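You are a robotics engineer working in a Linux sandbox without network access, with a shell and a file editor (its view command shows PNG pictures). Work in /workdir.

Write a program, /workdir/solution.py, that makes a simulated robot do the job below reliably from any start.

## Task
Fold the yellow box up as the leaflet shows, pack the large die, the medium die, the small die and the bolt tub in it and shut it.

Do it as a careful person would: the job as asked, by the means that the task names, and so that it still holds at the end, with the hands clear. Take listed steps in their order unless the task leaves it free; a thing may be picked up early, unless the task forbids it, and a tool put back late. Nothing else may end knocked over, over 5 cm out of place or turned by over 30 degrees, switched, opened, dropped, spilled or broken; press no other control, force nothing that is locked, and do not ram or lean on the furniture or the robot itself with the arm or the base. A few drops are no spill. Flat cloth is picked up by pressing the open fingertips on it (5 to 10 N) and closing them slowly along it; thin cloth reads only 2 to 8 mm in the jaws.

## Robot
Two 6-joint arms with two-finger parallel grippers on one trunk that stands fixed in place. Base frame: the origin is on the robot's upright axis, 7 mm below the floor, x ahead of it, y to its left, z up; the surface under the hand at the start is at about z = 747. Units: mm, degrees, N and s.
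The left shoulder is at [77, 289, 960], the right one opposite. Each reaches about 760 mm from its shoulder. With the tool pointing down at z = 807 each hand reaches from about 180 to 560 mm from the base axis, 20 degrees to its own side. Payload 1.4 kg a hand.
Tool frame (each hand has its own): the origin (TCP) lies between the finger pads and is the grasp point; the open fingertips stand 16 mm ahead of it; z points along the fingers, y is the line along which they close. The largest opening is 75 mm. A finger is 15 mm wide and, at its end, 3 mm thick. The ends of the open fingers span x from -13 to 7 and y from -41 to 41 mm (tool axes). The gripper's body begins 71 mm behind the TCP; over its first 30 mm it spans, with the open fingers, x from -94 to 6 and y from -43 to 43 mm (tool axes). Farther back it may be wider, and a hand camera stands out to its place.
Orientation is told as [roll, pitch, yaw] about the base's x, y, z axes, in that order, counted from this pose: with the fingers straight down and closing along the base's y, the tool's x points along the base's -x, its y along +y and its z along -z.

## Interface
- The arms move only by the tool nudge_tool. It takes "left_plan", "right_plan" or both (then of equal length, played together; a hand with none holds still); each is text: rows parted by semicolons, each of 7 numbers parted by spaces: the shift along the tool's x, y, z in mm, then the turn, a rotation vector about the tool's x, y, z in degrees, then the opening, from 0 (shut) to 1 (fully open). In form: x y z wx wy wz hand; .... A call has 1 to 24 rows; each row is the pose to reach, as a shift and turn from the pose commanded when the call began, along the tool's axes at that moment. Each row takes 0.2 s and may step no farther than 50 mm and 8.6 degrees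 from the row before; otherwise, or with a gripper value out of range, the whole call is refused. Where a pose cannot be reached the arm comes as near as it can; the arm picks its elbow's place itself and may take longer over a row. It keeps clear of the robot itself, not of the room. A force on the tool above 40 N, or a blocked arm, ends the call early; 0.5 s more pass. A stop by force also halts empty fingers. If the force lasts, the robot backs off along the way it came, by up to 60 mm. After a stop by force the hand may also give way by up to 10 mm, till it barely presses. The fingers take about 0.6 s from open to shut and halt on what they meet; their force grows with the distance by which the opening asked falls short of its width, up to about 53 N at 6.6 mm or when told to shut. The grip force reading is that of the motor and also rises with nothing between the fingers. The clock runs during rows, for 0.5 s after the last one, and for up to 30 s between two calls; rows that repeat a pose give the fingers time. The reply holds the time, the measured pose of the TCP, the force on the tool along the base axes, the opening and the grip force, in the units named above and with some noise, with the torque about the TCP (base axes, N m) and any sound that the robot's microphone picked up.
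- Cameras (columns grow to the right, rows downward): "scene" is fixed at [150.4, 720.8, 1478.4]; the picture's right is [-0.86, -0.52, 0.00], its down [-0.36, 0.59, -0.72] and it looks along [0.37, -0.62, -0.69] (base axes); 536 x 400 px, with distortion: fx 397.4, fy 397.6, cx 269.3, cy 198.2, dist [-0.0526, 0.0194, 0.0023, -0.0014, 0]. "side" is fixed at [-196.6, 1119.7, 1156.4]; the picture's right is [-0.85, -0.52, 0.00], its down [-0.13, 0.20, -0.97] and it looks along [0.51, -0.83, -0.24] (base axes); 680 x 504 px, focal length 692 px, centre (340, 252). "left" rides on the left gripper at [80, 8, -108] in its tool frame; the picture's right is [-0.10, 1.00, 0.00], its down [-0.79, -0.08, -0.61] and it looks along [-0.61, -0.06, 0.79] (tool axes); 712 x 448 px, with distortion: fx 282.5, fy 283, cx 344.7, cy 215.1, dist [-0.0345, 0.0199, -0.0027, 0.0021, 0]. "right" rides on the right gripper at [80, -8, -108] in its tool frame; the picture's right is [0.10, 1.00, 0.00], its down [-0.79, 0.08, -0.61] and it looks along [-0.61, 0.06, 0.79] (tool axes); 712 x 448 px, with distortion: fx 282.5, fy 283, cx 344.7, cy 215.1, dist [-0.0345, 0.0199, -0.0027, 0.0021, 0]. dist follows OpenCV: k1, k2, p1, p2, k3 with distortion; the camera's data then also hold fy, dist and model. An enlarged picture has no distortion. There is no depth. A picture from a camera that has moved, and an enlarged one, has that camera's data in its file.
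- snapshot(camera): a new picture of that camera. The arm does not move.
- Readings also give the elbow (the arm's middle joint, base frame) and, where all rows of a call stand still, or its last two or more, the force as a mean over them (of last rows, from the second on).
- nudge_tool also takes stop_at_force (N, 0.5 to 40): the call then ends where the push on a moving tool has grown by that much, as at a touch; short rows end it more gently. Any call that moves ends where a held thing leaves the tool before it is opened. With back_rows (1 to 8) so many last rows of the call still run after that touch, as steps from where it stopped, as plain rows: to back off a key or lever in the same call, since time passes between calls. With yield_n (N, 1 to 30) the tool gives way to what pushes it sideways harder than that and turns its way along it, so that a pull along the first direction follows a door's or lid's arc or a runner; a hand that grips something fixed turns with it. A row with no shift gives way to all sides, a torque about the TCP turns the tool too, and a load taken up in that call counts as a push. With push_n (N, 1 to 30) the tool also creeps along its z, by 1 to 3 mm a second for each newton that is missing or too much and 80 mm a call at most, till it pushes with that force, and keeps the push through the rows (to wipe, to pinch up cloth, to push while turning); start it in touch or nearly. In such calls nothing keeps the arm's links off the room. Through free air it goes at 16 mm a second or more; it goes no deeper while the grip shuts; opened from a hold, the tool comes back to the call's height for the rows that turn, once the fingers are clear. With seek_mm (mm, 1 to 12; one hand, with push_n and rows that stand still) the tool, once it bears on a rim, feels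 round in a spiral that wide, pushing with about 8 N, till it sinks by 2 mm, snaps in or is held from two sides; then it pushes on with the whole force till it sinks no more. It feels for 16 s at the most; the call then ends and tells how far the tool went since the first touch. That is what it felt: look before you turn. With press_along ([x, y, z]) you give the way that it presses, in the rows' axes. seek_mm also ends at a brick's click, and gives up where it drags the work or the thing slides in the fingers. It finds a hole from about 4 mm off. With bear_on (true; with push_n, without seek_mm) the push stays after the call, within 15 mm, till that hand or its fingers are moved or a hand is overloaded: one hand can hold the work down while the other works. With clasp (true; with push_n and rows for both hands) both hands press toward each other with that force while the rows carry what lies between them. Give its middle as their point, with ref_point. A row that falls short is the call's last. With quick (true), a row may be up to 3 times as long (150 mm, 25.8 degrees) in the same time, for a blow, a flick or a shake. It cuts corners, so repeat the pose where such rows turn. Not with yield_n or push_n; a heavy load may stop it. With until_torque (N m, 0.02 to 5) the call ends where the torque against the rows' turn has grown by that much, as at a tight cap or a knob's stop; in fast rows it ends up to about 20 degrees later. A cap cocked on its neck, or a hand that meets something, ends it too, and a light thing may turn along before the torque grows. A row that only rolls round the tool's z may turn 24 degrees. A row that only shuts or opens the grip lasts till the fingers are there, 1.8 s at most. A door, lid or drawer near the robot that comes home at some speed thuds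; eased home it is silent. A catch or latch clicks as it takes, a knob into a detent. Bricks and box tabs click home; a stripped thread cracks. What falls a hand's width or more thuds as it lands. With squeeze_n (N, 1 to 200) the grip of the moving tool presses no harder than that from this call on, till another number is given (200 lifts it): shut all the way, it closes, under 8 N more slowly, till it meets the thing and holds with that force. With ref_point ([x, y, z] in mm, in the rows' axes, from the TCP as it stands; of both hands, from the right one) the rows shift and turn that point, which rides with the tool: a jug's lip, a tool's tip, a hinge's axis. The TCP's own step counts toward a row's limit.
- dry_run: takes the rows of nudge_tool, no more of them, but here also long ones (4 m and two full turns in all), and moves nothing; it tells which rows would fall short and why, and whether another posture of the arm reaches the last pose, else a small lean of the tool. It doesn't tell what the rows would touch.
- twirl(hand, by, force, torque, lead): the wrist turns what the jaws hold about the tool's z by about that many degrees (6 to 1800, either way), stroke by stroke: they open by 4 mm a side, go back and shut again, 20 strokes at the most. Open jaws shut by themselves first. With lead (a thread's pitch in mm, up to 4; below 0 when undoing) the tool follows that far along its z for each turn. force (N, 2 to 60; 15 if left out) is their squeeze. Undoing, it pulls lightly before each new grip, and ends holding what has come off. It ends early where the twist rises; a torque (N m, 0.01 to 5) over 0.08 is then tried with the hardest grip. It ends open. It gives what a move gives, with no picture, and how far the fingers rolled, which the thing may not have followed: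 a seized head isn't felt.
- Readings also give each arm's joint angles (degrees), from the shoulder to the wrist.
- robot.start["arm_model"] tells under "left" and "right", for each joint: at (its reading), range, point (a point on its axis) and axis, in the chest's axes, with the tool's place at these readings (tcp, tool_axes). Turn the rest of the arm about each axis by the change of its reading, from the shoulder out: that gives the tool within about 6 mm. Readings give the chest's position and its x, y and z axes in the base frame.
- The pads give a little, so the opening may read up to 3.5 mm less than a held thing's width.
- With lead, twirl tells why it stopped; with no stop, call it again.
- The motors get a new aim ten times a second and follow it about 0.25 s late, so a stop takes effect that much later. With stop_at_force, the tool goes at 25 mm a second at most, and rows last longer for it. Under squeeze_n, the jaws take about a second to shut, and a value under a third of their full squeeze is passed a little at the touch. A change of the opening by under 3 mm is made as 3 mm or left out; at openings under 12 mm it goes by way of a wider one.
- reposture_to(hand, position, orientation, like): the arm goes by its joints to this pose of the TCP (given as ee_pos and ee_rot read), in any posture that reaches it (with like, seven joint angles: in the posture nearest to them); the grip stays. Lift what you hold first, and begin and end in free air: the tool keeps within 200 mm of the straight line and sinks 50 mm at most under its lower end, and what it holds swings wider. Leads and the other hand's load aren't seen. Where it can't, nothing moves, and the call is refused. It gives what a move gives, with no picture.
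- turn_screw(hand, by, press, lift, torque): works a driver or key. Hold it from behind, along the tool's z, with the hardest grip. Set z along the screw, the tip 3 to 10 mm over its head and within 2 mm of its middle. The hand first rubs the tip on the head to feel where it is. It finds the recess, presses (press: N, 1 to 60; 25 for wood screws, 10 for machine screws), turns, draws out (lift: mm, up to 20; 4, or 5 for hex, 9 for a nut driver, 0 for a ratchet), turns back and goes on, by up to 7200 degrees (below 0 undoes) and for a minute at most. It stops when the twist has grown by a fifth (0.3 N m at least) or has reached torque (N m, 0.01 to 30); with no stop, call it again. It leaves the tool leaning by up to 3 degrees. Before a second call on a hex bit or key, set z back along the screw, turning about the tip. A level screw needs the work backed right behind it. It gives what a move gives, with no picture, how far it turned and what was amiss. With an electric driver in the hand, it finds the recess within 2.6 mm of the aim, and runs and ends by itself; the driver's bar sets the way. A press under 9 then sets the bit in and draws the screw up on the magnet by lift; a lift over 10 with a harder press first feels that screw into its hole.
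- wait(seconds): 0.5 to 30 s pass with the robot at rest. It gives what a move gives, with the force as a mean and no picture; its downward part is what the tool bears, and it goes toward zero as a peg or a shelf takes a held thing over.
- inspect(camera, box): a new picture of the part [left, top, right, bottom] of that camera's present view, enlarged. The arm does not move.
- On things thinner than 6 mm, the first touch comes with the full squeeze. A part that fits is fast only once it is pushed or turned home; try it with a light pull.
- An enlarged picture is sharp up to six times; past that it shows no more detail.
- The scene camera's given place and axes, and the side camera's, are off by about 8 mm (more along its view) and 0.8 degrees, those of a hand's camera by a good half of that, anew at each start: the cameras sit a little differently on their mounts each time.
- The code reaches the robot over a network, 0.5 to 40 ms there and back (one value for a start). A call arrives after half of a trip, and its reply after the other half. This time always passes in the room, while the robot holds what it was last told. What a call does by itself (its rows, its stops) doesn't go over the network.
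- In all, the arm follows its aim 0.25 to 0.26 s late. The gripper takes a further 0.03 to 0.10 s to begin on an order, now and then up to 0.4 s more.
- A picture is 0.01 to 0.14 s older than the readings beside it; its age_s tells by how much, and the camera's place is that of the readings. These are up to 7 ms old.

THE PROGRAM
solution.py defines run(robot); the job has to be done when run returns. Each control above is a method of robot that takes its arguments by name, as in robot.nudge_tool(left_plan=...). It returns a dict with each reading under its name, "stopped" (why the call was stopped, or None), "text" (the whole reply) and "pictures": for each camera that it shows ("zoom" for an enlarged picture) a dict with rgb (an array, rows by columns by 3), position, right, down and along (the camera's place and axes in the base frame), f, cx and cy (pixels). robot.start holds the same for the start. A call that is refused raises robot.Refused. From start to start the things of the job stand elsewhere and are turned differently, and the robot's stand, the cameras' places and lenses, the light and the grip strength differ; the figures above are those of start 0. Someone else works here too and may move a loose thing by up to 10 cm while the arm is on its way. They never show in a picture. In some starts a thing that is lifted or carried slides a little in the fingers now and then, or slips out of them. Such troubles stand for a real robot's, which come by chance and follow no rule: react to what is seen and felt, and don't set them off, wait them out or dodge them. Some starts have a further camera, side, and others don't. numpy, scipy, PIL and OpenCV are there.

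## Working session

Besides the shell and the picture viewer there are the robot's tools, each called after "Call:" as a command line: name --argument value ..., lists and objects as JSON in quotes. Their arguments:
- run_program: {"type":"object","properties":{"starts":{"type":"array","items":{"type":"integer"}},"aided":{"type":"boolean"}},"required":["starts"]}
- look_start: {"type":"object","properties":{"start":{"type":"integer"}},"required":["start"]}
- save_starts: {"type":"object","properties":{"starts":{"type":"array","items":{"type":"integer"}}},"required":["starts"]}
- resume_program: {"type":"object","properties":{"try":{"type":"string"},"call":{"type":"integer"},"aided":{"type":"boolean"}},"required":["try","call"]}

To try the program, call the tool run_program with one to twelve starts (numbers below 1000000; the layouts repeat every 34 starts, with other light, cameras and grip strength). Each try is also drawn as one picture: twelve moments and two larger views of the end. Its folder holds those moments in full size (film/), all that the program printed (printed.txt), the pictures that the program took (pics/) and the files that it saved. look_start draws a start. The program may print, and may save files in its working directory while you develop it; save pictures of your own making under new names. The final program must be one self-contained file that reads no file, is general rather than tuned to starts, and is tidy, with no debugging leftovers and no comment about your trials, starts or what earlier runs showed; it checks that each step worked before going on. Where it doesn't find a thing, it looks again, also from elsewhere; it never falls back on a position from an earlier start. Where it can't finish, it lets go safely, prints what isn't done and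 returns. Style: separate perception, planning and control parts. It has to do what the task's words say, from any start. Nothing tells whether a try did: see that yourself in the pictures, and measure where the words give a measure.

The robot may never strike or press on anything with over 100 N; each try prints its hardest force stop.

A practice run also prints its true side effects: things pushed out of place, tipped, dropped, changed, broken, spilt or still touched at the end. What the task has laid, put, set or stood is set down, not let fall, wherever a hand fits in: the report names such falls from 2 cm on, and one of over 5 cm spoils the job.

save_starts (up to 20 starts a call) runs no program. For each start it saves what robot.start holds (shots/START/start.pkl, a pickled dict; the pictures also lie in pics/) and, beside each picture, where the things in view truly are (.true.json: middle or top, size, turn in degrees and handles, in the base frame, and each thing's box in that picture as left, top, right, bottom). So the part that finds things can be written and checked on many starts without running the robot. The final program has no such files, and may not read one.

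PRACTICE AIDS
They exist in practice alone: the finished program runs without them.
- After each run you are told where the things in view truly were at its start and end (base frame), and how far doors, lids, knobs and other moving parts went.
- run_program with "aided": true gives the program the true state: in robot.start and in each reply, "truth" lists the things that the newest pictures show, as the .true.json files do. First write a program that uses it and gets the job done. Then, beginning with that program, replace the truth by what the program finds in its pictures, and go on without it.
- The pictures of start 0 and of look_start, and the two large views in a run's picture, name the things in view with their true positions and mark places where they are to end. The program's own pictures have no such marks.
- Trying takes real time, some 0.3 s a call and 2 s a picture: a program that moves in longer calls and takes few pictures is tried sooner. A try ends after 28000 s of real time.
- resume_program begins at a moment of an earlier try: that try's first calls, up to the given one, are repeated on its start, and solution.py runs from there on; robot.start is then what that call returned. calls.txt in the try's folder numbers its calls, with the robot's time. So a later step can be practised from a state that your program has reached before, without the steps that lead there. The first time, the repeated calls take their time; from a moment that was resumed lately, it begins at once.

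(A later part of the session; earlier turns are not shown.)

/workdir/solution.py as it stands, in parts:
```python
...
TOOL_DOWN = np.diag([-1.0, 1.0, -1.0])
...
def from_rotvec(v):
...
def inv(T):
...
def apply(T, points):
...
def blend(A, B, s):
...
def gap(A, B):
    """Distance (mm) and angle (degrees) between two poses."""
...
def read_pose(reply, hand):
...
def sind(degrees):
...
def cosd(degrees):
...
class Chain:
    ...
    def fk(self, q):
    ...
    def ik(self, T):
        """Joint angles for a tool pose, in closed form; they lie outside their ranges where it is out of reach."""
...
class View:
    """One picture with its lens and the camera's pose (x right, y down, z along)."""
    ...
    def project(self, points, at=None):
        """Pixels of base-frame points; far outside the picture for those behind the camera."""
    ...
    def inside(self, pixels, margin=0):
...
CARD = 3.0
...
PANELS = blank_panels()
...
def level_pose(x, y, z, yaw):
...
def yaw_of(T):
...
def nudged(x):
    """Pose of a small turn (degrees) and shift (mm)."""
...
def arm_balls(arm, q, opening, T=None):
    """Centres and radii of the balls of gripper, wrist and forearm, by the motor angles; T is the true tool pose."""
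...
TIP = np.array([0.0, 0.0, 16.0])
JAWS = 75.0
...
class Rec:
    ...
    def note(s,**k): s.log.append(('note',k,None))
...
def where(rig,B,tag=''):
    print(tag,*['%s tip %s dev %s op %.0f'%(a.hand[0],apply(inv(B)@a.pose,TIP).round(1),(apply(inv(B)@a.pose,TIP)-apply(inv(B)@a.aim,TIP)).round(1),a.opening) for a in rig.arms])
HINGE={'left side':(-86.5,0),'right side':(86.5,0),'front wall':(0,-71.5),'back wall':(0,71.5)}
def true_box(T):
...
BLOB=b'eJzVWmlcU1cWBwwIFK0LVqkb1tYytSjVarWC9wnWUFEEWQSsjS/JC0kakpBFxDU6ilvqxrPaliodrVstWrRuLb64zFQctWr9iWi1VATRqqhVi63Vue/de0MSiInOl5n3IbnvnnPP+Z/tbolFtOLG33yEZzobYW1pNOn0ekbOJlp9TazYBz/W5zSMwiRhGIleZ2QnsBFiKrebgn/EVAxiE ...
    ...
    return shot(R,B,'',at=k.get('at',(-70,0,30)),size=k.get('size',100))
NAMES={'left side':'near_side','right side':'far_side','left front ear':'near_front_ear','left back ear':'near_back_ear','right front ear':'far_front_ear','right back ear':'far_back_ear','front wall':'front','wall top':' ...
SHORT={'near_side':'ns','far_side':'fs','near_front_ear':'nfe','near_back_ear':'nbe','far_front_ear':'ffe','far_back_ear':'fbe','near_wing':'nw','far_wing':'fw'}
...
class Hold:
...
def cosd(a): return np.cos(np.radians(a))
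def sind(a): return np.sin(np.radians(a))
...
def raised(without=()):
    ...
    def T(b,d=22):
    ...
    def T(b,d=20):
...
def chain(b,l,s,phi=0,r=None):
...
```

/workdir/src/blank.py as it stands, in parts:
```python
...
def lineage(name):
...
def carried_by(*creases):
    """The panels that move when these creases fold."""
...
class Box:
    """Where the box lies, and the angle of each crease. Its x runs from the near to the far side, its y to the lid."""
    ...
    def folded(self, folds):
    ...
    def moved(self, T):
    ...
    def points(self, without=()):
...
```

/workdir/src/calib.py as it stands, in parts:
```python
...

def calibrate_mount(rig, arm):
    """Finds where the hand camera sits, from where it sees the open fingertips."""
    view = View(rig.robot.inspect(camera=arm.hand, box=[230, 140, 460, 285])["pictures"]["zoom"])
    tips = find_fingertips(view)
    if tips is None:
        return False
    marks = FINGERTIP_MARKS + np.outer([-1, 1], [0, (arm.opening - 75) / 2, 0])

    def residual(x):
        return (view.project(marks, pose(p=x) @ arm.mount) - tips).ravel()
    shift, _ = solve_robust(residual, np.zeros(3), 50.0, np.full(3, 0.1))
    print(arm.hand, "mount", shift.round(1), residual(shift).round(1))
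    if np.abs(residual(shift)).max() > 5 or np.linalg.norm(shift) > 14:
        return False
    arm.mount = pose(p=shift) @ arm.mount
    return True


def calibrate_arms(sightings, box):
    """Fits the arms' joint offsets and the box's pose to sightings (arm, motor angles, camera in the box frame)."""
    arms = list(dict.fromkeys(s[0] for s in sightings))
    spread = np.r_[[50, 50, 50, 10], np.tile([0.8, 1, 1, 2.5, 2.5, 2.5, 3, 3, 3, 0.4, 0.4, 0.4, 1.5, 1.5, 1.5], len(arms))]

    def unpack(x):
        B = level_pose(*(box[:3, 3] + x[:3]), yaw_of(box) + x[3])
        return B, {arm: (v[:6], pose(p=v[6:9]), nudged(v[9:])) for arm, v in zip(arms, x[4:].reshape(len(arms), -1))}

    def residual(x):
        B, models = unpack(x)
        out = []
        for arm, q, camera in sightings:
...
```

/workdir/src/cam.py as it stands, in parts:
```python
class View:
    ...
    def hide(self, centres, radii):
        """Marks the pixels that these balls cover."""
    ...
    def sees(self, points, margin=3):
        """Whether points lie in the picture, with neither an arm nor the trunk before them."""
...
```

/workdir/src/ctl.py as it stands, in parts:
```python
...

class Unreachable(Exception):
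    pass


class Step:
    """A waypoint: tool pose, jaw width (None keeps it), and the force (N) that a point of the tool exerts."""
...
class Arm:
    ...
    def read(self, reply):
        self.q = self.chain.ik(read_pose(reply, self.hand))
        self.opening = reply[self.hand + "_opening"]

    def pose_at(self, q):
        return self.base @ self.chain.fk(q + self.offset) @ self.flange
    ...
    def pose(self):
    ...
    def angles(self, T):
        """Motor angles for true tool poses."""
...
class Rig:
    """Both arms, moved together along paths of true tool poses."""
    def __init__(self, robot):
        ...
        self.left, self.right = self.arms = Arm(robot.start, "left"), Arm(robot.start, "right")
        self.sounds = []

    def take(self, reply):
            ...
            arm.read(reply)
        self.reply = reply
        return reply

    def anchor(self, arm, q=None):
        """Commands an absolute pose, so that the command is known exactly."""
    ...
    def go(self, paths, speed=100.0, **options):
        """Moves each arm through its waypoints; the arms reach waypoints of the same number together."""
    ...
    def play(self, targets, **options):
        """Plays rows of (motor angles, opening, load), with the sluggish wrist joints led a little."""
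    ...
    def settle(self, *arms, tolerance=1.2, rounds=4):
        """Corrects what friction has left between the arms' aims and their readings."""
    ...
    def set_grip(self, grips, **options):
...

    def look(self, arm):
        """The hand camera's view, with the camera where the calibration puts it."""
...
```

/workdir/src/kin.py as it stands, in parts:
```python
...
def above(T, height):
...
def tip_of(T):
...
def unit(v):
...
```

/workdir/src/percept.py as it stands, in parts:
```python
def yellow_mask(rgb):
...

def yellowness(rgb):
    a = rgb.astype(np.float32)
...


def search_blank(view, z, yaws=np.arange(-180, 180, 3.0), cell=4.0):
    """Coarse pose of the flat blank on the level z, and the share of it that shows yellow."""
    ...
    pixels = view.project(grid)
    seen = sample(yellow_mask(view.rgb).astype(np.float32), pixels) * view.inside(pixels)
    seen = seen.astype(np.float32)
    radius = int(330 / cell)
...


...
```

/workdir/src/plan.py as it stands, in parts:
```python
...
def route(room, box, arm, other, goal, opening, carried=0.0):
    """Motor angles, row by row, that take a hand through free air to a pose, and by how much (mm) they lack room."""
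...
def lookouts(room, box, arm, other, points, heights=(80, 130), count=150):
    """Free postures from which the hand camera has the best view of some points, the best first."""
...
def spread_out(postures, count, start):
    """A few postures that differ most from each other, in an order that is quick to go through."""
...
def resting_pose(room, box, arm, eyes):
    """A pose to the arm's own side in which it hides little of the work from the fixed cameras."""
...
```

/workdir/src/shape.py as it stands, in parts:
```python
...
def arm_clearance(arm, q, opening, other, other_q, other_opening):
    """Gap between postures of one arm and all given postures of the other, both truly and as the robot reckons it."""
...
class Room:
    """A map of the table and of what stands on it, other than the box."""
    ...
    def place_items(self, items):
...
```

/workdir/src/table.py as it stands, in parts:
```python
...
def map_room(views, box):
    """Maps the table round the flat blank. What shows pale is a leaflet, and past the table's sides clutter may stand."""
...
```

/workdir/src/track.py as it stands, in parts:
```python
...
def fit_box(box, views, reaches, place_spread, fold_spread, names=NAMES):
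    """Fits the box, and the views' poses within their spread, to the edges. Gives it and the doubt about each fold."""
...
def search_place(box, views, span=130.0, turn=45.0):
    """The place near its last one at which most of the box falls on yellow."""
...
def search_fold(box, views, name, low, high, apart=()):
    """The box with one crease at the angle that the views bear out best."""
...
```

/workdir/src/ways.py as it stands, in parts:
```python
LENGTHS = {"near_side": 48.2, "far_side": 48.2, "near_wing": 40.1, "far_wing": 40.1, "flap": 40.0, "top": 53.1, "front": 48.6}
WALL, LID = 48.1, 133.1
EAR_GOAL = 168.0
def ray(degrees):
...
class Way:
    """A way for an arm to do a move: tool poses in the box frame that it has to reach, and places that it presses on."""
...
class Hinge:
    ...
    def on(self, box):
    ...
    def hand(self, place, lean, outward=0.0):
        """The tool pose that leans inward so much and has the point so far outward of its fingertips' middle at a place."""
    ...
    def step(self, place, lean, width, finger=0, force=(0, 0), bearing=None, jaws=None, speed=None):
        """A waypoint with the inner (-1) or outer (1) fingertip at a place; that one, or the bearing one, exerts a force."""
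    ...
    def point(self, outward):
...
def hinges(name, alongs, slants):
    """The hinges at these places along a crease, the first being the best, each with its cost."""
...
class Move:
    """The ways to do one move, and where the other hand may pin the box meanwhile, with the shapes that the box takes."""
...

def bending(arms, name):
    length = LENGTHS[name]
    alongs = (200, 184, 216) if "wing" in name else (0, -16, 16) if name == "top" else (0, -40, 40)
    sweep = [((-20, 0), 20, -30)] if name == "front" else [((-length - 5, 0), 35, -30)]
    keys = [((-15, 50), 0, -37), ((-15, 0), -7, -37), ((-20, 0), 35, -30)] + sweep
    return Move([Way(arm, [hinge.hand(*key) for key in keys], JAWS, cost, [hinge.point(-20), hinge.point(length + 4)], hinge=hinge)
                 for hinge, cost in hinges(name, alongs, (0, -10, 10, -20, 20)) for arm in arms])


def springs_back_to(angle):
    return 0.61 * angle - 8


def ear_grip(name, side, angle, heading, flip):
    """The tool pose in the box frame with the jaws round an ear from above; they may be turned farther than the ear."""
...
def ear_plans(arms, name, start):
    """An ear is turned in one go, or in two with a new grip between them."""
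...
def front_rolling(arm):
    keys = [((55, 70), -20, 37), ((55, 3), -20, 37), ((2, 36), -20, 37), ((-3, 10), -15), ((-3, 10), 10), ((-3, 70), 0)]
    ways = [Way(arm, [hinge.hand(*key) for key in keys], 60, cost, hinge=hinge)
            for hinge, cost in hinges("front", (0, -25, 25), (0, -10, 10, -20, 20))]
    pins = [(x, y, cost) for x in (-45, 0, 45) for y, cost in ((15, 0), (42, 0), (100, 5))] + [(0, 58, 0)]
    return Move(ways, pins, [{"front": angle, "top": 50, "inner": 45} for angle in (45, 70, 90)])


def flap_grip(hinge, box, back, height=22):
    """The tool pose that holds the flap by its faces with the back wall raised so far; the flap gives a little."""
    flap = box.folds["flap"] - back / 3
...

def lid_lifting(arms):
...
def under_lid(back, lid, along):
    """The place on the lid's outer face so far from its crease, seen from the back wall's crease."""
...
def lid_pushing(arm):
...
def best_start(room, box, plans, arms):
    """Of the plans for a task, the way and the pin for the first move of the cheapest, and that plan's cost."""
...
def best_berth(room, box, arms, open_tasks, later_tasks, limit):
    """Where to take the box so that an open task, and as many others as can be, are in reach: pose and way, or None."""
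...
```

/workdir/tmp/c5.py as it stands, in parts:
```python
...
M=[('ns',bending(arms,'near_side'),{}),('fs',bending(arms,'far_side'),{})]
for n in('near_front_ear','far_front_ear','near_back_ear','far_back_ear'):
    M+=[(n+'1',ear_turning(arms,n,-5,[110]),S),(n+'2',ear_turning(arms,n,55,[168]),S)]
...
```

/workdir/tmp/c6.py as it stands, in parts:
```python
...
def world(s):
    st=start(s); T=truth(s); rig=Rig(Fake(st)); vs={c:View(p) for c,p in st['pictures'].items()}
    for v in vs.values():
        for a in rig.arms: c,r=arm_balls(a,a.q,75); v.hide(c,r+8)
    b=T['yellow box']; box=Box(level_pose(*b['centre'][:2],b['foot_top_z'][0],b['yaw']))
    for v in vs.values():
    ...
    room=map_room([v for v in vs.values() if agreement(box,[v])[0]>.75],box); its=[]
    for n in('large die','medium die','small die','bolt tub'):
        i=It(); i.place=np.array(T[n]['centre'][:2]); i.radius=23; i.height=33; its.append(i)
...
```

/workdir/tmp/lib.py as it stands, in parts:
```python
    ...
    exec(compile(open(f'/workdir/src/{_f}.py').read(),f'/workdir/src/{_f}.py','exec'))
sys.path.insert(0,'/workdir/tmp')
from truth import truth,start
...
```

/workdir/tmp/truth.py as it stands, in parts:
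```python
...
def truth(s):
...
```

```bash
cd /workdir && sed -i 's/Unreachable/Hindered/g' src/ctl.py && python3 - <<'E'
s=open('src/ctl.py').read()
s=s.replace('''class Hindered(Exception):
    pass
''','''class Hindered(Exception):
    """A move could not be made or was stopped; it may be tried again."""


class GiveUp(Exception):
    """The job cannot be finished."""
''')
s=s[:s.index('    def look(self, arm):')].rstrip()+'\n'
s=s.replace('''        self.reply = reply
''','''        self.reply = reply
        self.heard += str(reply.get("heard") or "")
''').replace("self.sounds = []",'self.reply, self.heard = robot.start, ""')
s=s.replace('''        self.opening = reply[self.hand + "_opening"]
''','''        self.opening = reply[self.hand + "_opening"]
        self.force, self.torque = np.array(reply[self.hand + "_wrist_force"]), np.array(reply[self.hand + "_torque"])
''')
open('src/ctl.py','w').write(s)

s=open('src/percept.py').read()
s=s[s.index('def yellowness'):]
s=s.replace('yellow_mask(view.rgb).astype(np.float32), pixels) * view.inside(pixels)\n    seen = seen.astype(np.float32)','(yellowness(view.smooth) > 45).astype(np.float32), pixels)\n    seen = np.where(view.sees(grid), seen, 0.5 * view.inside(pixels)).astype(np.float32)').replace('np.arange(-180, 180, 3.0)','np.arange(-180, 180, 4.0)')
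open('src/percept.py','w').write(s)

s=open('src/calib.py').read()
s=s.replace('''def calibrate_mount(rig, arm):''','''def calibrate_mount(arm, view):''').replace('''    view = View(rig.robot.inspect(camera=arm.hand, box=[230, 140, 460, 285])["pictures"]["zoom"])
''','').replace('''        return (view.project(marks, pose(p=x) @ arm.mount) - tips).ravel()''','''        view.pose = pose(p=x) @ arm.mount
        return (view.project(marks) - tips).ravel()''').replace('''    print(arm.hand, "mount", shift.round(1), residual(shift).round(1))
''','')
s=s.replace('def calibrate_arms(','''def locate_camera(view, box, spread):
    """Corrects a view's pose so that it shows the flat blank where the box is taken to be; tells whether that worked."""
    eye, seen_at = view.pose[:3, 3], search_place(box, [view], 65, 13).pose[:3, 3]
    view.pose = pose(from_rotvec(np.cross(unit(seen_at - eye), unit(box.pose[:3, 3] - eye))) @ view.pose[:3, :3], eye)
    view.spread = np.repeat(spread, 3)
    fit_box(box, [view], (25, 18, 12, 8, 5, 3, 2, 2), 0.01, {})
    share, count = agreement(box, [view])
    return share > 0.75 and count > 130


def calibrate_arms(''')
open('src/calib.py','w').write(s)

s=open('src/track.py').read()
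s+='''

def track_box(box, views, loose):
    """Follows the box from its expected state; loose gives the range of each crease that may be far from that."""
    steady = [name for name in NAMES if name not in carried_by(*loose)]
    cameras, expected = [view.pose for view in views], box
    box = fit_box(box, views, (14, 9, 6, 4, 2.5), 15, {}, steady)[0]
    if agreement(box, views, steady)[0] < 0.45:
        for view, camera in zip(views, cameras):
            view.pose = camera
        box = fit_box(search_place(expected, views), views, (14, 9, 6, 4, 2.5), 15, {}, steady)[0]
    for name, (low, high) in loose.items():
        later = [crease for crease in loose if name in lineage(crease)[1:]]
        box = search_fold(box, views, name, low, high, carried_by(*later))
    return fit_box(box, views, (4.5, 3, 2, 1.5), 3, {name: 15 if name in loose else 4 for name in NAMES})
'''
open('src/track.py','w').write(s)

s=open('src/ways.py').read()
a=s.index('def bending'); b=s.index('def springs_back_to')
s=s[:a]+'''def bending(arms, name):
    length, ways = LENGTHS[name], []
    keys = [((-15, 50), 0, -37), ((-15, 0), -7, -37), ((-20, 0), 35, -30), ((-FOOTHOLDS[name], 0), 35, -30)]
    for hinge, cost in hinges(name, (200, 184, 216) if "wing" in name else (16, -16) if name == "top" else (0, -40, 40),
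                              (0, -10, 10, -20, 20)):
        poses = [hinge.hand(*key) for key in keys]
        between_ears = poses[0][0, 0] * hinge.along > 0
        if name != "top" or between_ears:
            ways += [Way(arm, poses, JAWS, cost, [hinge.point(-20), hinge.point(length + 4)], hinge=hinge) for arm in arms]
    return Move(ways)


'''+s[b:]
s=s.replace(', "front": 48.6}\n','}\nFOOTHOLDS = {**{name: length + 5 for name, length in LENGTHS.items()}, "top": 28.0}\n')
s=s.replace('''    keys = [((55, 70), -20, 37), ((55, 3), -20, 37), ((2, 36), -20, 37), ((-3, 10), -15), ((-3, 10), 10), ((-3, 70), 0)]''',
'''    keys = [((110, 70), -40), ((110, 15), -40), ((-35, 62), -35, -21), ((-3, 10), -15), ((-3, 10), 10), ((-3, 70), 0)]''').replace("for key in keys], 60, cost","for key in keys], 42, cost")
s=s.replace('[{"front": angle, "top": 50, "inner": 45} for angle in (45, 70, 90)]','[{"front": 90, "top": angle} for angle in (60, 90, 120)]')
open('src/ways.py','w').write(s)
E
cat > src/bench.py <<'E'
class Eyes:
    """Takes pictures, with each camera where the calibration puts it and the arms masked."""

    def __init__(self, rig):
        self.rig = rig
        self.fixed = {name: picture for name, picture in rig.robot.start["pictures"].items() if name in ("scene", "side")}
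        self.corrections = dict.fromkeys(sorted(self.fixed), np.eye(4))

    def masked(self, view):
        for arm in self.rig.arms:
            centres, radii = arm_balls(arm, arm.q, arm.opening)
            view.hide(centres, radii + 8)
        return view

    def from_hand(self, arm):
        view = View(self.rig.robot.snapshot(camera=arm.hand)["pictures"][arm.hand])
        arm.q = arm.chain.ik(view.pose @ inv(arm.stated_mount))
        view.pose, view.spread = arm.pose @ arm.mount, np.repeat([0.4, 1.5], 3)
        return self.masked(view)

    def from_room(self, camera, points=None):
        """A fixed camera's view, enlarged round the points if some are given."""
        if points is None:
            view = View(self.rig.robot.snapshot(camera=camera)["pictures"][camera])
        else:
            whole = View(self.fixed[camera])
            whole.pose = self.corrections[camera] @ whole.pose
            pixels, size = whole.project(points), np.array([whole.width, whole.height])
            corners = np.r_[np.clip(pixels.min(0) - 14, 0, size - 60), np.clip(pixels.max(0) + 14, 60, size)]
            view = View(self.rig.robot.inspect(camera=camera, box=[int(v) for v in corners])["pictures"]["zoom"])
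        view.pose = self.corrections[camera] @ view.pose
        return self.masked(view)


class Bench:
    """The robot with what it knows of the room and the box: it looks, and takes the hands about without collisions."""

    def __init__(self, robot):
        self.rig = Rig(robot)
        self.eyes = Eyes(self.rig)
        self.room = self.box = None
        self.rests, self.pinning = {}, None

    def other(self, arm):
        return self.rig.right if arm is self.rig.left else self.rig.left

    def travel(self, arm, goal, width=None, carried=0.0):
        """Takes a hand through free air to a pose."""
        grip = arm.grip if width is None else width / JAWS
        rows, lack = route(self.room, self.box, arm, self.other(arm), goal, max(arm.opening, grip * JAWS), carried)
        if lack > 14:
            raise Hindered(f"the {arm.hand} hand has no free way")
        grips = np.linspace(arm.grip, grip, len(rows) + 1)[1:]
        self.rig.play({arm: [(q, g, np.zeros(6)) for q, g in zip(rows, grips)]}, **({} if carried else {"squeeze_n": 200}))
        if not arm.anchored:
            self.rig.anchor(arm, rows[-1])

    def park(self, arm):
        if gap(arm.aim, self.rests[arm.hand])[0] > 30:
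            self.travel(arm, self.rests[arm.hand], JAWS)

    def make_way(self, arm, poses):
        """Parks the other arm if it is in the way of these poses."""
        other, poses = self.other(arm), np.concatenate([poses, above(poses, 70)])
        if arm_clearance(other, other.q_aim, other.opening, arm, arm.angles(poses), JAWS) < 110:
            self.park(other)

    def pin(self, arm, T, force=22.0):
        """Presses the box to the table with shut fingers."""
        self.make_way(arm, T[None])
        self.travel(arm, T @ pose(p=(0, 0, -60)), 0)
        self.rig.go({arm: T @ pose(p=(0, 0, -12))}, 120)
        self.rig.settle(arm, tolerance=3)
        self.pinning = arm
        self.rig.go({arm: [T, Step(T, force=(0, 0, -force))]}, 25)

    def unpin(self):
        if self.pinning:
            arm, self.pinning = self.pinning, None
            self.rig.go({arm: [arm.aim, above(arm.aim, 8), above(arm.aim, 8) @ pose(p=(0, 0, -60))]}, 120)

    def let_go(self):
        """Opens the jaws a little and lifts both hands clear of whatever they touch."""
        for arm in sorted(self.rig.arms, key=lambda arm: arm is self.pinning):
            grip = min(arm.opening + 16, JAWS) / JAWS
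            end = raised(arm, arm.pose, max(tip_of(arm.pose)[2] + 20, self.room.level + 80))
            self.rig.play({arm: [(q, grip, np.zeros(6)) for q in [arm.q] * 3 + list(np.linspace(arm.q, end, 7))]}, squeeze_n=200)
        self.pinning = None

    def observe(self, arms=(), loose=None):
        """Finds the box's place and folds anew; if these hands and the scene camera show too little, looks from elsewhere."""
        loose = loose or {}
        views = [self.eyes.from_hand(arm) for arm in arms]
        for camera in self.eyes.corrections:
            views.append(self.eyes.from_room(camera, self.box.points()))
        self.box, doubt = track_box(self.box, views, loose)
        return views

    def survey(self):
        """Finds the flat blank, calibrates the arms and the cameras on it, and maps the table."""
        rig, eyes = self.rig, self.eyes
        scene = eyes.masked(View(eyes.fixed["scene"]))
        level = tip_of(rig.left.pose)[2] - START_HEIGHT
        self.box = fit_box(Box(search_blank(scene, level)[0]), [scene], (12, 8, 5, 4), 20, {})[0]
        self.room = map_room([scene], self.box)
        places = [np.array(eyes.fixed[camera]["position"]) for camera in eyes.corrections]
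        for arm in rig.arms:
            rig.anchor(arm)
            self.rests[arm.hand] = resting_pose(self.room, self.box, arm, places)
        sightings, views = [], []
        for arm in rig.arms:
            self.park(self.other(arm))
            mounted = False
            for q in spread_out(lookouts(self.room, self.box, arm, self.other(arm), self.box.points()[::23]), 7, arm.q):
                self.travel(arm, arm.chain.fk(q), JAWS)
                if not mounted:
                    mounted = calibrate_mount(arm, View(rig.robot.inspect(camera=arm.hand, box=FINGERTIP_WINDOW)["pictures"]["zoom"]))
                view = eyes.from_hand(arm)
                if locate_camera(view, self.box, [4.0, 25.0]):
                    views.append(view)
                    sightings.append((arm, arm.q, inv(self.box.pose) @ view.pose))
                    self.box = Box(calibrate_arms(sightings, self.box.pose)[0])
            if sum(sighting[0] is arm for sighting in sightings) < 3:
                raise GiveUp(f"the {arm.hand} hand's camera does not find the flat box")
        self.park(rig.right)
        for view, sighting in zip(views, sightings):
            view.pose = self.box.pose @ sighting[2]
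        for camera in list(eyes.corrections):
            view = eyes.from_room(camera, self.box.points())
            stated = view.pose
            if locate_camera(view, self.box, [1.0, 8.0]):
                eyes.corrections[camera] = view.pose @ inv(stated)
                views.append(eyes.from_room(camera))
            else:
                del eyes.corrections[camera]
        self.room = map_room(views, self.box)
        return views
E
cat > src/folding.py <<'E'
PRESS = 24.0


def span(length, foothold, angle, lean):
    """Jaw width that holds a panel at an angle while the inner fingertip stands at the foothold inside its crease."""
    if angle <= 90 + lean:
        return foothold * cosd(lean) + length * cosd(angle - lean) + CARD / 2
    return foothold * cosd(lean) - (foothold * sind(lean) * sind(angle - 90 - lean) - CARD / 2) / cosd(angle - 90 - lean)


def bend(bench, way, goal, most_lean=35.0):
    """Bends a panel up with one hand: one fingertip pins the card inside the crease, the other draws the rim up and over."""
    rig, arm, hinge = bench.rig, way.arm, way.hinge.on(bench.box)
    length, angle = LENGTHS[hinge.name], max(bench.box.folds[hinge.name], 0)
    rim, rise = length * cosd(angle) + CARD / 2, length * sind(angle)
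    flat = rise < 4
    foothold = min(20 if flat else FOOTHOLDS[hinge.name], JAWS - rim - 8)
    width = min(JAWS, foothold + rim + (7 if flat else 12))

    def stand(lean, width, height=CARD / 2, press=PRESS, **more):
        return hinge.step((-foothold, height), lean, width, -1, (0, -press), **more)

    def inner_share():
        force = hinge.frame[:3, :3].T @ arm.force
        return 0.5 + (hinge.frame[:3, 1] @ arm.torque * 1000 + TIP[2] * force[0]) / max(force[2], 8) / arm.opening

    lean, low = (-7, width * sind(7) - CARD / 2) if flat else (np.interp(angle, [5, 20, 60, 90], [-1, 1, 2, 15]), -1)
    bench.travel(arm, stand(lean, width, rise + 30).T, width)
    rig.go({arm: stand(lean, width, low + max(10, rise + 5), 0)}, 120)
    rig.settle(arm, tolerance=2, rounds=2)
    rig.go({arm: [stand(lean, width, low + 8, 0), stand(lean, width, low - 1, 0, speed=25),
                  stand(lean, width, low, bearing=1 if flat else -1, speed=25)]}, 70)
    for lean in np.arange(-5, 2, 0.7) if flat else ():
        rig.go({arm: stand(lean, width, bearing=0)})
        if inner_share() > 0.4:
            break
    rig.go({arm: [stand(lean - 0.3, width - less, jaws=max(0, foothold + rim - 14), bearing=-0.3) for less in (2, 4, 6, 7, 7, 7)]},
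           squeeze_n=13)
    bite, least, path = max(CARD / 2, length * sind(angle - lean) - foothold * sind(lean)), 0, []
    for lean in np.linspace(lean, most_lean, 8)[1:]:
        lifted = (bite + foothold * sind(lean)) / length
        least = max(0, span(length, foothold, min(goal, 160), lean))
        width = max(least, span(length, foothold, lean + (np.degrees(np.arcsin(lifted)) if lifted < 0.85 else 90), lean))
        path.append(stand(lean, width, jaws=max(least - 4 * (lifted < 0.7), width - 10)))
    if lifted > 0.7:
        path += [stand(lean, narrower) for narrower in np.linspace(width, least, 6)[1:]]
    rig.go({arm: path}, 60)
    reached = goal if lifted > 0.7 else lean + np.degrees(np.arcsin(lifted))
    if reached > 160 and arm.opening < least + 5:
        rig.go({arm: [stand(20, 18), stand(6, 18, bearing=0), stand(6, 18, bearing=0), stand(25, 18)]}, 70)
        lean = 25
    easing = [stand(lean, wider, press=press, jaws=wider + 3)
              for wider, press in zip(np.linspace(arm.opening, 72, 6), np.linspace(PRESS, 0, 6))]
    rig.go({arm: easing + [stand(lean, JAWS, 20, 0), stand(0, JAWS, length + 15, 0)]}, 90, squeeze_n=200)
    bench.box = bench.box.folded({hinge.name: max(angle, springs_back_to(reached))})
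    ears = {name: (-70, 30) for name in carried_by(hinge.name) if "ear" in name and reached > 120}
    bench.observe([arm], {hinge.name: (angle - 10, 110), **ears})


def turn_ear(bench, way, name):
    """Takes an ear by its faces and turns it in against its wall."""
    rig, arm, box = bench.rig, way.arm, bench.box
    start, side = box.folds[name], box.folds[PANELS[name][0]]
    heading = start + way.lead

    def grip(angle):
        return box.pose @ ear_grip(name, np.interp(angle, [start, start + 50], [side, 89]), angle, heading, way.flip)

    width = 30 + way.lead / 3
    bench.travel(arm, above(grip(start), 36), width)
    rig.settle(arm, tolerance=2)
    rig.go({arm: grip(start)}, 50)
    rig.go({arm: [Step(grip(heading), 4), Step(grip(heading), 0), grip(heading), grip(heading)]}, 40, squeeze_n=20)
    rest = max(heading, min(way.goal, springs_back_to(way.goal) + 16))
    rig.go({arm: [grip(angle) for angle in np.linspace(heading, way.goal, 14)[1:]]}, 100)
    rig.go({arm: [grip(angle) for angle in np.linspace(way.goal, rest, 6)[1:]]
            + [Step(grip(rest), wider) for wider in (10, 20, 30)] + [above(grip(rest), 45)]}, 90, squeeze_n=200)
    bench.box = box.folded({name: springs_back_to(way.goal)})
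    bench.observe([arm], {name: (start - 20, 115)})


def on_inner_wall(front, roll, along=35.0):
    """A place on the inner wall's outer face, seen from the front wall's crease."""
    return WALL * ray(front) + 6.8 * ray(front + roll / 2) + along * ray(front + roll) - 2.5 * ray(front + roll + 90)


def roll_front(bench, way):
    """One fingertip raises the front wall and rolls the inner wall over the ears, while the other backs the front wall."""
    rig, arm, hinge, folds = bench.rig, way.arm, way.hinge.on(bench.box), bench.box.folds
    front, roll = folds["front"], folds["top"] + folds["inner"]
    touch = on_inner_wall(front, roll, 39)
    bench.travel(arm, hinge.hand(touch + [25, 50], -40), 0)
    rig.go({arm: hinge.hand(touch + [22, 0], -40)}, 80)
    rig.settle(arm, tolerance=2)
    stages = [(25, roll + 25, -40, 0, (-2, 1)), (48, roll + 35, -40, 30, (-2, 0)), (70, 72, -40, 44, (-2, -1)),
              (85, 85, -32, 44, (-2, -3)), (89, 110, -10, 43, (-1, -5)), (90, 140, 0, 38, (0, -5))]
    rig.go({arm: [hinge.hand(touch, -40)] + [hinge.step(on_inner_wall(a, max(b, roll)), lean, width, -1, force)
                                             for a, b, lean, width, force in stages if a > front]}, 45)
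    bench.note("rolled", arm)
    rig.go({arm: [hinge.step((-3.4, 10), 0, width) for width in (30, 16, 8, 0, 0)]}, 30)
    bench.note("pinched", arm)
    rig.go({arm: [hinge.step((-3.4, 10), lean, 0, force=(0, -down)) for lean, down in ((-15, 5), (0, 15), (10, 20))]}, 40)
    bench.note("rocked", arm)
    rig.go({arm: [hinge.step((-3.4, 10), 0, width) for width in (9, 13, 30, 30)] + [hinge.step((-3.4, 70), 0, 30)]}, 60)
    bench.note("released", arm)
    rig.go({arm: [hinge.step((-6, 70), 0, 0), hinge.step((-6, 60), 0, 0)]}, 40)
    rig.settle(arm)
    rig.go({arm: [hinge.step((-6, 50), 0, 0, force=(0, -down)) for down in (5, 18, 30, 30)]}, 20)
    bench.note("pressed", arm)
    rig.go({arm: [hinge.step((-6, 52), 0, 0), hinge.step((-6, 80), 0, 0)]}, 60)
    bench.box = bench.box.folded(dict.fromkeys(("front", "top", "inner", "near_side", "far_side", "near_front_ear", "far_front_ear"), 90))
    bench.observe([arm], {"front": (20, 92), "inner": (0, 110)})


def lift_lid(bench, way, goal=62.0):
    """Takes the flap by its faces and lifts the lid and the back wall off the table."""
    rig, arm, box = bench.rig, way.arm, bench.box
    start, rest = box.folds["back"], springs_back_to(goal)
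    bench.travel(arm, flap_grip(way.hinge, box, start, 60), 30)
    rig.settle(arm, tolerance=2)
    rig.go({arm: flap_grip(way.hinge, box, start)}, 50)
    rig.set_grip({arm: 0}, squeeze_n=25)
    rig.go({arm: [flap_grip(way.hinge, box, back) for back in np.linspace(start, goal, 8)[1:]]}, 80)
    bench.note("lifted", arm)
    rig.go({arm: [flap_grip(way.hinge, box, back) for back in np.linspace(goal, rest, 4)[1:]]
            + [Step(flap_grip(way.hinge, box, rest), width) for width in (10, 20, 30)] + [flap_grip(way.hinge, box, rest, 70)]},
           80, squeeze_n=200)
    bench.box = box.folded({"back": rest - 8})
    bench.observe([arm], {"back": (0, 60), "lid": (-15, 45), "flap": (20, 90)})


def push_lid_up(bench, way):
    """Shut fingers under the lid push it up till the back wall stands."""
    rig, arm, hinge = bench.rig, way.arm, way.hinge.on(bench.box)
    back, lid = bench.box.folds["back"], bench.box.folds["lid"]
    end = under_lid(back, lid, LID)
    touch = under_lid(back, lid, 108)
    outside = np.array([end[0] + 30, touch[1] - 6])
    bench.travel(arm, hinge.hand(outside + [10, 50], -40), 0)
    arc = [hinge.hand(under_lid(angle, lid + 25 * share, 108), -40) for share in np.linspace(0, 1, 8) for angle in [back + share * (92 - back)]]
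    rig.go({arm: [hinge.hand(outside, -40)] + arc}, 70)
    bench.note("pushed", arm)
    rig.go({arm: arc[:1:-1] + [hinge.hand(under_lid(40, 0, LID + 25), -40)]}, 90)
    bench.box = bench.box.folded({"back": 45})
    bench.observe([arm], {"back": (10, 80), "lid": (-15, 45)})


def relocate(bench, way, target):
    """Carries the box by a wall, or draws the flat blank along under the fingertips."""
    rig, arm, start = bench.rig, way.arm, bench.box.pose
    hold, hover = way.keys
    bench.make_way(arm, np.array([start @ hold, target @ hold]))
    bench.travel(arm, start @ hover, way.opening)
    rig.settle(arm, tolerance=2)
    rig.go({arm: start @ hold}, 60)
    stops = [blend(start, target, share) @ hold for share in np.linspace(0, 1, 5)]
    if way.grips:
        rig.set_grip({arm: 0}, squeeze_n=28)
        rig.go({arm: [above(T, 7) for T in stops]}, 70, squeeze_n=200)
        rig.settle(arm, tolerance=3)
    else:
        pull = unit(target[:3, 3] - start[:3, 3]) * 3.5
        rig.go({arm: [Step(stops[0], force=(0, 0, -8), speed=25)] + [Step(T, force=pull - [0, 0, 8]) for T in stops[1:]]}, 50)
    bench.box = bench.box.moved(target)
    rig.go({arm: [Step(stops[-1], speed=30)] + [Step(stops[-1], way.opening)] * 3 + [target @ hover]}, 80)
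    bench.observe([arm])
E
cat > src/job.py <<'E'
COST_LIMITS = (7, 15, 40)


class Task:
    """One step of the job: whether it is done, the plans by which it can be done, and the move that does it."""

    def __init__(self, label, done, plans, act, tries):
        self.label, self.done, self.plans, self.act, self.tries = label, done, plans, act, tries


def folding_stages(bench):
    """The leaflet's steps in their order; the tasks within a stage may be done in any order."""
    arms, rig = bench.rig.arms, bench.rig

    def crease(name, goal, enough):
        return Task(name, lambda folds: folds[name] > enough, lambda folds: [[bending(arms, name)]],
                    lambda way: bend(bench, way, goal), 7)

    def ear(name, enough):
        return Task(name, lambda folds: folds[name] > enough, lambda folds: ear_plans(arms, name, folds[name]),
                    lambda way: turn_ear(bench, way, name), 4)

    return [
        [crease("near_side", 150, 77), crease("far_side", 150, 77)],
        [ear("near_front_ear", 78), ear("far_front_ear", 78), ear("near_back_ear", 84), ear("far_back_ear", 84)],
        [crease("top", 80, 19)],
        [Task("front", lambda folds: folds["front"] > 84 and folds["top"] + folds["inner"] > 170,
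              lambda folds: [[front_rolling(rig.right)]], lambda way: roll_front(bench, way), 1)],
        [crease("near_wing", 180, 90), crease("far_wing", 180, 90), crease("flap", 108, 50)],
        [Task("lid", lambda folds: folds["back"] > 14, lambda folds: [[lid_lifting(arms)]], lambda way: lift_lid(bench, way), 2)],
        [Task("back", lambda folds: folds["back"] > 34, lambda folds: [[lid_pushing(rig.left)]], lambda way: push_lid_up(bench, way), 2)],
    ]


def perform(bench, task, way, pin):
    """Does one move, with the other hand pinning the box or out of the way."""
    helper = bench.other(way.arm)
    task.tries -= 1
    if pin is None:
        bench.make_way(way.arm, bench.box.pose @ way.keys)
    else:
        bench.pin(helper, bench.box.pose @ pin)
        bench.observe()
    task.act(way)
    bench.unpin()


def advance(bench, tasks, later):
    """Does the easiest of the tasks, or first takes the box to where one is in reach."""
    room, box, arms = bench.room, bench.box, bench.rig.arms
    plans = [task.plans(box.folds) for task in tasks]
    options = [best_start(room, box, task_plans, arms) for task_plans in plans]
    task, (way, pin, cost) = min(zip(tasks, options), key=lambda option: option[1][2])
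    for limit in COST_LIMITS:
        if cost < limit:
            return perform(bench, task, way, pin)
        berth = best_berth(room, box, arms, plans, [task.plans(box.folds) for task in later], limit)
        if berth:
            return relocate(bench, berth[1], berth[0])
    raise GiveUp(f"the {task.label} is out of reach")


def work_through(bench, stages):
    """Goes on with the first stage that the cameras show to be unfinished, till none is."""
    for _ in range(90):
        left = [tasks for tasks in ([task for task in stage if not task.done(bench.box.folds)] for stage in stages) if tasks]
        if not left:
            return
        for task in left[0]:
            if not task.tries:
                raise GiveUp(f"the {task.label} does not fold")
        try:
            advance(bench, left[0], sum(left[1:], []))
        except Hindered as trouble:
            print("Trying again:", trouble)
            bench.let_go()
            bench.observe()
    raise GiveUp("the box does not stay where it is put")


def run(robot):
    bench = Bench(robot)
    try:
        bench.survey()
        work_through(bench, folding_stages(bench))
    except GiveUp as trouble:
        print("Not done:", trouble)
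E
sed -i '1i START_HEIGHT = 200.0\nFINGERTIP_WINDOW = [230, 140, 460, 285]' src/calib.py
echo "kin cam blank shape percept track table calib plan ways ctl bench folding job" > src/ORDER
cat > tmp/hooks.py <<'E'
# ---------------- dev hooks
import pickle,copy,time,base64,zlib,traceback
np.set_printoptions(precision=1,suppress=True,linewidth=200)
TN={'left side':'near_side','right side':'far_side','left front ear':'near_front_ear','left back ear':'near_back_ear','right front ear':'far_front_ear','right back ear':'far_back_ear','front wall':'front','wall top':'top','inner wall':'inner','back wall':'back','lid':'lid','left lid wing':'near_wing','right lid wing':'far_wing','lid flap':'flap'}
SHORT={'near_side':'ns','far_side':'fs','near_front_ear':'nfe','near_back_ear':'nbe','far_front_ear':'ffe','far_back_ear':'fbe','near_wing':'nw','far_wing':'fw'}
class D: n=0; t=0; truth={}; fresh=set(); M=np.eye(4); out=[]; obs=[]; states={}; calls=[]; t0=time.time(); pics=0
def log(*a): D.out.append(' '.join(str(x) for x in a)); open('dev.txt','w').write('\n'.join(D.out)+'\n')
_print=print
def print(*a): log('PRINT #%d'%D.n,*a); _print(*[str(x)[:110] for x in a])
class Rec:
    def __init__(s,robot): s.r=robot; s.start=robot.start; s.Refused=robot.Refused; s.take(robot.start)
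    def take(s,r):
        for t in r.get('truth',[]): n=t['name'].replace('yellow box ',''); n=TN.get(n,n); D.truth[n]=t; D.fresh.add(n)
        D.t=r.get('t',D.t)
    def __getattr__(s,n):
        f=getattr(s.r,n)
        def g(**k):
            D.n+=1; r=f(**k)
            if r.get('pictures'):
                s.take(r)
                for p in r['pictures'].values(): p['number']=D.pics; D.pics+=1
            D.t=r.get('t',D.t); D.calls.append((D.n,n,{k:v for k,v in r.items() if k not in('pictures','text')}))
            if r.get('heard') or r.get('stopped'): log('   [%d]'%D.n,r.get('heard') or '',(r.get('stopped') or '')[:70])
            return r
        return g
_vi=View.__init__
def _vinit(s,p): _vi(s,p); s.number=p.get('number')
View.__init__=_vinit
def vdata(v): return dict(number=v.number,pose=v.pose.copy(),spread=v.spread,hidden=zlib.compress(v.hidden.tobytes()))
def true_box():
    b=D.truth['yellow box']; c=b['centre']
    B=D.M@level_pose(c[0],c[1],0,b['yaw']); B[2,3]=D.level
    return Box(B,{n:t['now'] for n,t in D.truth.items() if 'now' in t and n in PANELS})
def wrap(owner,name):
    def deco(f):
        old=getattr(owner,name) if owner else globals()[name]
        new=lambda *a,**k:f(old,*a,**k)
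        setattr(owner,name,new) if owner else globals().__setitem__(name,new)
    return deco
def fs(F,names): return ' '.join('%s=%.0f'%(SHORT.get(n,n),F[n]) for n in names)
@wrap(None,'track_box')
def _(old,box,views,loose):
    rec=dict(n=D.n,pose=box.pose,folds=box.folds,loose=loose,views=[vdata(v) for v in views]); D.obs.append(rec)
    b,doubt=old(box,views,loose); s='  see#%d (%.0f,%.0f,%.0f) %s agree %.2f/%d'%(D.n,*b.pose[:2,3],yaw_of(b.pose),fs(b.folds,loose),*agreement(b,views))
    if gap(b.pose,box.pose)[0]>4 or gap(b.pose,box.pose)[1]>2: s+=' moved %.0f/%.0f'%gap(b.pose,box.pose)
    if D.truth:
        t=true_box(); rec.update(true_pose=t.pose,true_folds=t.folds,fresh=set(D.fresh))
        bad=[n for n in NAMES[1:] if n in D.fresh and abs(t.folds[n]-b.folds[n])>4]
        if bad: s+=' TRUE '+fs(t.folds,bad)+' SEEN '+fs(b.folds,bad)
        if CHEAT: b=b.folded({n:t.folds[n] for n in bad})
        if 'yellow box' in D.fresh and (gap(t.pose,b.pose)[0]>3.5 or gap(t.pose,b.pose)[1]>1.5):
            s+=' POSE OFF %.1f/%.1f'%gap(t.pose,b.pose)
            if CHEAT: b=b.moved(t.pose)
        if D.truth['yellow box'].get('tilt'): s+=' tilt %s'%D.truth['yellow box']['tilt']
    log(s); return b,doubt
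@wrap(Bench,'observe')
def _(old,self,*a,**k): D.fresh.clear(); return old(self,*a,**k)
def _note(self,tag,arm):
    s='   %s#%d tip %s dev %s op %.1f'%(tag,D.n,tip_of(inv(self.box.pose)@arm.pose),tip_of(inv(self.box.pose)@arm.pose)-tip_of(inv(self.box.pose)@arm.aim),arm.opening)
    if D.truth and NOTES:
        D.fresh.clear(); self.eyes.from_room(list(self.eyes.corrections)[-1],self.box.points()); F=true_box().folds
        s+=' '+fs(F,[n for n in NAMES if n in D.fresh and abs(F[n]-self.box.folds[n])>2])
    log(s)
Bench.note=_note
@wrap(None,'calibrate_arms')
def _(old,*a): r=old(*a); D.res=r[1]; return r
@wrap(None,'calibrate_mount')
def _(old,arm,v): r=old(arm,v); log('mount',arm.hand,r,arm.mount[:3,3]-arm.stated_mount[:3,3]); return r
def checkpoint(b):
    room=dict(b.room.__dict__,field=None,items=[i.__dict__ for i in b.room.items])
    D.states[D.n]=zlib.compress(pickle.dumps(dict(arms=[dict(a.__dict__,chain=None) for a in b.rig.arms],room=room,box=(b.box.pose,b.box.folds),rests=b.rests,corr=b.eyes.corrections,M=D.M,truth=D.truth,start=D.start,n=D.n)))
if 'Item' not in globals():
    class Item: pass
@wrap(Bench,'survey')
def _(old,b):
    if STATE:
        for a,d in zip(b.rig.arms,STATE['arms']): d.pop('chain'); a.__dict__.update(d)
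        b.room=Room.__new__(Room); b.room.__dict__.update(STATE['room']); its=[]
        for d in b.room.items: i=Item.__new__(Item); i.__dict__.update(d); its.append(i)
        b.room.place_items(its); b.box=Box(*STATE['box']); b.rests=STATE['rests']; b.eyes.corrections=STATE['corr']; D.M=STATE['M']; D.level=b.room.level
        b.observe(); return
    views=old(b); D.level=b.room.level
    D.obs.append(dict(survey=[vdata(v) for v in views],pose=b.box.pose,truth=copy.deepcopy(D.truth)))
    log('survey #%d t=%.0f wall %.0f'%(D.n,D.t,time.time()-D.t0),len(D.res),'rms',np.sqrt(((D.res*[1.5,1.5,1.5,.35,.35,.35])**2).mean(0)),list(b.eyes.corrections),b.box.pose[:3,3],'%.0f'%yaw_of(b.box.pose))
    if D.truth:
        t=true_box(); D.M=b.box.pose@inv(t.pose); log('  frame off',b.box.pose[:3,3]-D.truth['yellow box']['centre']+[0,0,1.5])
        if not b.room.items:
            its=[]
            for n in('large die','medium die','small die','bolt tub'):
                if n in D.truth: i=Item.__new__(Item); i.place=apply(D.M,D.truth[n]['centre'])[:2]; i.radius=23; i.height=33; its.append(i)
            b.room.place_items(its)
@wrap(None,'advance')
def _(old,b,tasks,later):
    checkpoint(b)
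    if any(t.label==STOP for t in tasks): raise GiveUp('dev stop')
    return old(b,tasks,later)
@wrap(None,'perform')
def _(old,b,task,way,pin):
    h=getattr(way,'hinge',None)
    log('#%d t=%.0f/%.0f %s %s'%(D.n,D.t,time.time()-D.t0,task.label,way.arm.hand[0]),(h.along,h.flip,h.slant) if h else (way.flip,way.lead,way.goal),'' if pin is None else 'pin %s tilt %.0f'%(tip_of(pin)[:2],np.degrees(np.arccos(-pin[2,2]))))
    return old(b,task,way,pin)
@wrap(None,'relocate')
def _(old,b,way,T): log('#%d t=%.0f %s %s to (%.0f,%.0f,%.0f)'%(D.n,D.t,'carry' if way.grips else 'drag',way.arm.hand[0],*T[:2,3],yaw_of(T))); return old(b,way,T)
@wrap(None,'run')
def _(old,robot):
    global STATE
    R=Rec(robot); STATE=BLOB and pickle.loads(zlib.decompress(base64.b64decode(BLOB)))
    if STATE:
        R.start=copy.deepcopy(STATE['start']); D.n=STATE['n']; D.truth=STATE['truth'] if CHEAT else {}
        for p in R.start['pictures'].values(): p['rgb']=np.zeros(p['rgb'],np.uint8)
    D.start=dict(R.start,pictures={c:dict(p,rgb=p['rgb'].shape) for c,p in R.start['pictures'].items()})
    try: old(R)
    except Exception: log(traceback.format_exc()[-900:]); _print('CRASH',traceback.format_exc()[-300:])
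    finally:
        log('END #%d t=%.0f wall %.0f'%(D.n,D.t,time.time()-D.t0)); pickle.dump(dict(obs=D.obs,states=D.states,calls=D.calls,M=D.M),open('dev.pkl','wb'))
E
cat > tmp/mk.py <<'E'
"""mk.py [final] [run=NNN call=N] [STOP=label CHEAT=0 NOTES=0] [extra=file]: builds solution.py from src (+ dev hooks)."""
import sys,pickle,base64,glob,os
os.chdir('/workdir'); o=dict(a.split('=') for a in sys.argv[1:] if '=' in a)
s='\n\n'.join(open(f'src/{p}.py').read() for p in open('src/ORDER').read().split())
if 'final' not in sys.argv:
    blob=None
    if 'run' in o: blob=base64.b64encode(pickle.load(open(glob.glob(f'runs/{o["run"]}_*/dev.pkl')[0],'rb'))['states'][int(o['call'])])
    s+='\n\nBLOB=%r\nSTOP=%r\nCHEAT=%s\nNOTES=%s\n'%(blob,o.get('STOP'),o.get('CHEAT',1),o.get('NOTES',1))+open('tmp/hooks.py').read()
    if 'extra' in o: s+=open('tmp/'+o['extra']).read()
compile(s,'s','exec'); open('solution.py','w').write(s); print(len(s.splitlines()),'lines')
E
cat > tmp/mock.py <<'E'
# smoke test: kinematic robot, start pictures only
import sys,os; os.chdir('/tmp'); sys.path.insert(0,'/workdir/tmp')
from truth import start,truth
exec(open('/workdir/solution.py').read())
class Mock:
    Refused=ValueError
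    def __init__(s,n): s.start=start(n); s.r={k:v for k,v in s.start.items() if k not in('pictures','truth')}; s.r['stopped']=None; s.T={h:read_pose(s.r,h) for h in('left','right')}; s.m={h:inv(s.T[h])@View(s.start['pictures'][h]).pose for h in s.T}
    def put(s,h,T): s.T[h]=T; s.r[h+'_ee_pos']=T[:3,3]; s.r[h+'_ee_rot']=Rotation.from_matrix(T[:3,:3]@TOOL_DOWN).as_euler('xyz',degrees=True)
    def nudge_tool(s,**k):
        for h in s.T:
            if h+'_plan' in k: rows=k[h+'_plan'].split(';'); v=np.array(rows[-1].split(),float); s.put(h,s.T[h]@nudged(np.r_[v[3:6],v[:3]])); s.r[h+'_opening']=v[6]*75+.01
        s.r['t']+=.2*len(rows)+.5; return dict(s.r)
    def reposture_to(s,hand,position,orientation): s.put(hand,read_pose({hand+'_ee_pos':position,hand+'_ee_rot':orientation},hand)); return dict(s.r)
    def snapshot(s,camera):
        p=dict(s.start['pictures'][camera])
        if camera in s.T: C=s.T[camera]@s.m[camera]; p.update(position=C[:3,3],right=C[:3,0],down=C[:3,1],along=C[:3,2])
        return dict(s.r,pictures={camera:p})
    def inspect(s,camera,box): return dict(s.r,pictures={'zoom':s.snapshot(camera)['pictures'][camera]})
    def wait(s,seconds): return dict(s.r)
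locate_camera=lambda *a:True
_mr=map_room; map_room=lambda v,b:_mr(v[-2:][:1],b)
_tb=track_box
def track_box(b,v,l):
    if len(D.obs)<3: _tb(b,v,l)
    return b,dict.fromkeys(NAMES,0)
agreement=lambda *a:(1,999)
run(Mock(int(sys.argv[1]))); _print('\n'.join(D.out[-int(sys.argv[2]):]))
E
python3 tmp/mk.py && timeout 500 python3 tmp/mock.py 10 8; cd tmp; python3 -c "
from lib import *
print([round(start(s)['left_ee_pos'][2]-16-truth(s)['yellow box']['foot_top_z'][0]) for s in range(34)])"
```

```text
1868 lines
#320 t=517/15 flap l (0, 1, 0) 
#331 t=535/15 near_wing l (200, -1, 0) 
#343 t=558/15 near_wing l (200, -1, 0) 
#355 t=580/16 lid l (-40, 1, 0) pin [-45. -35.] tilt 0
   lifted#374 tip [-41.7 154.  180. ] dev [-1.7  1.  -3.2] op 0.0
#379 t=620/16 back l (0, 1, 0) pin [-45. -30.] tilt 30
   pushed#391 tip [  6.8  17.7 140.1] dev [ 6.8 -4.4 -6.4] op 0.0
END #396 t=646 wall 16
[194, 194, 196, 228, 194, 194, 196, 194, 233, 195, 222, 227, 215, 195, 264, 219, 242, 194, 220, 195, 196, 198, 194, 244, 196, 194, 224, 194, 225, 228, 195, 194, 196, 251]
```

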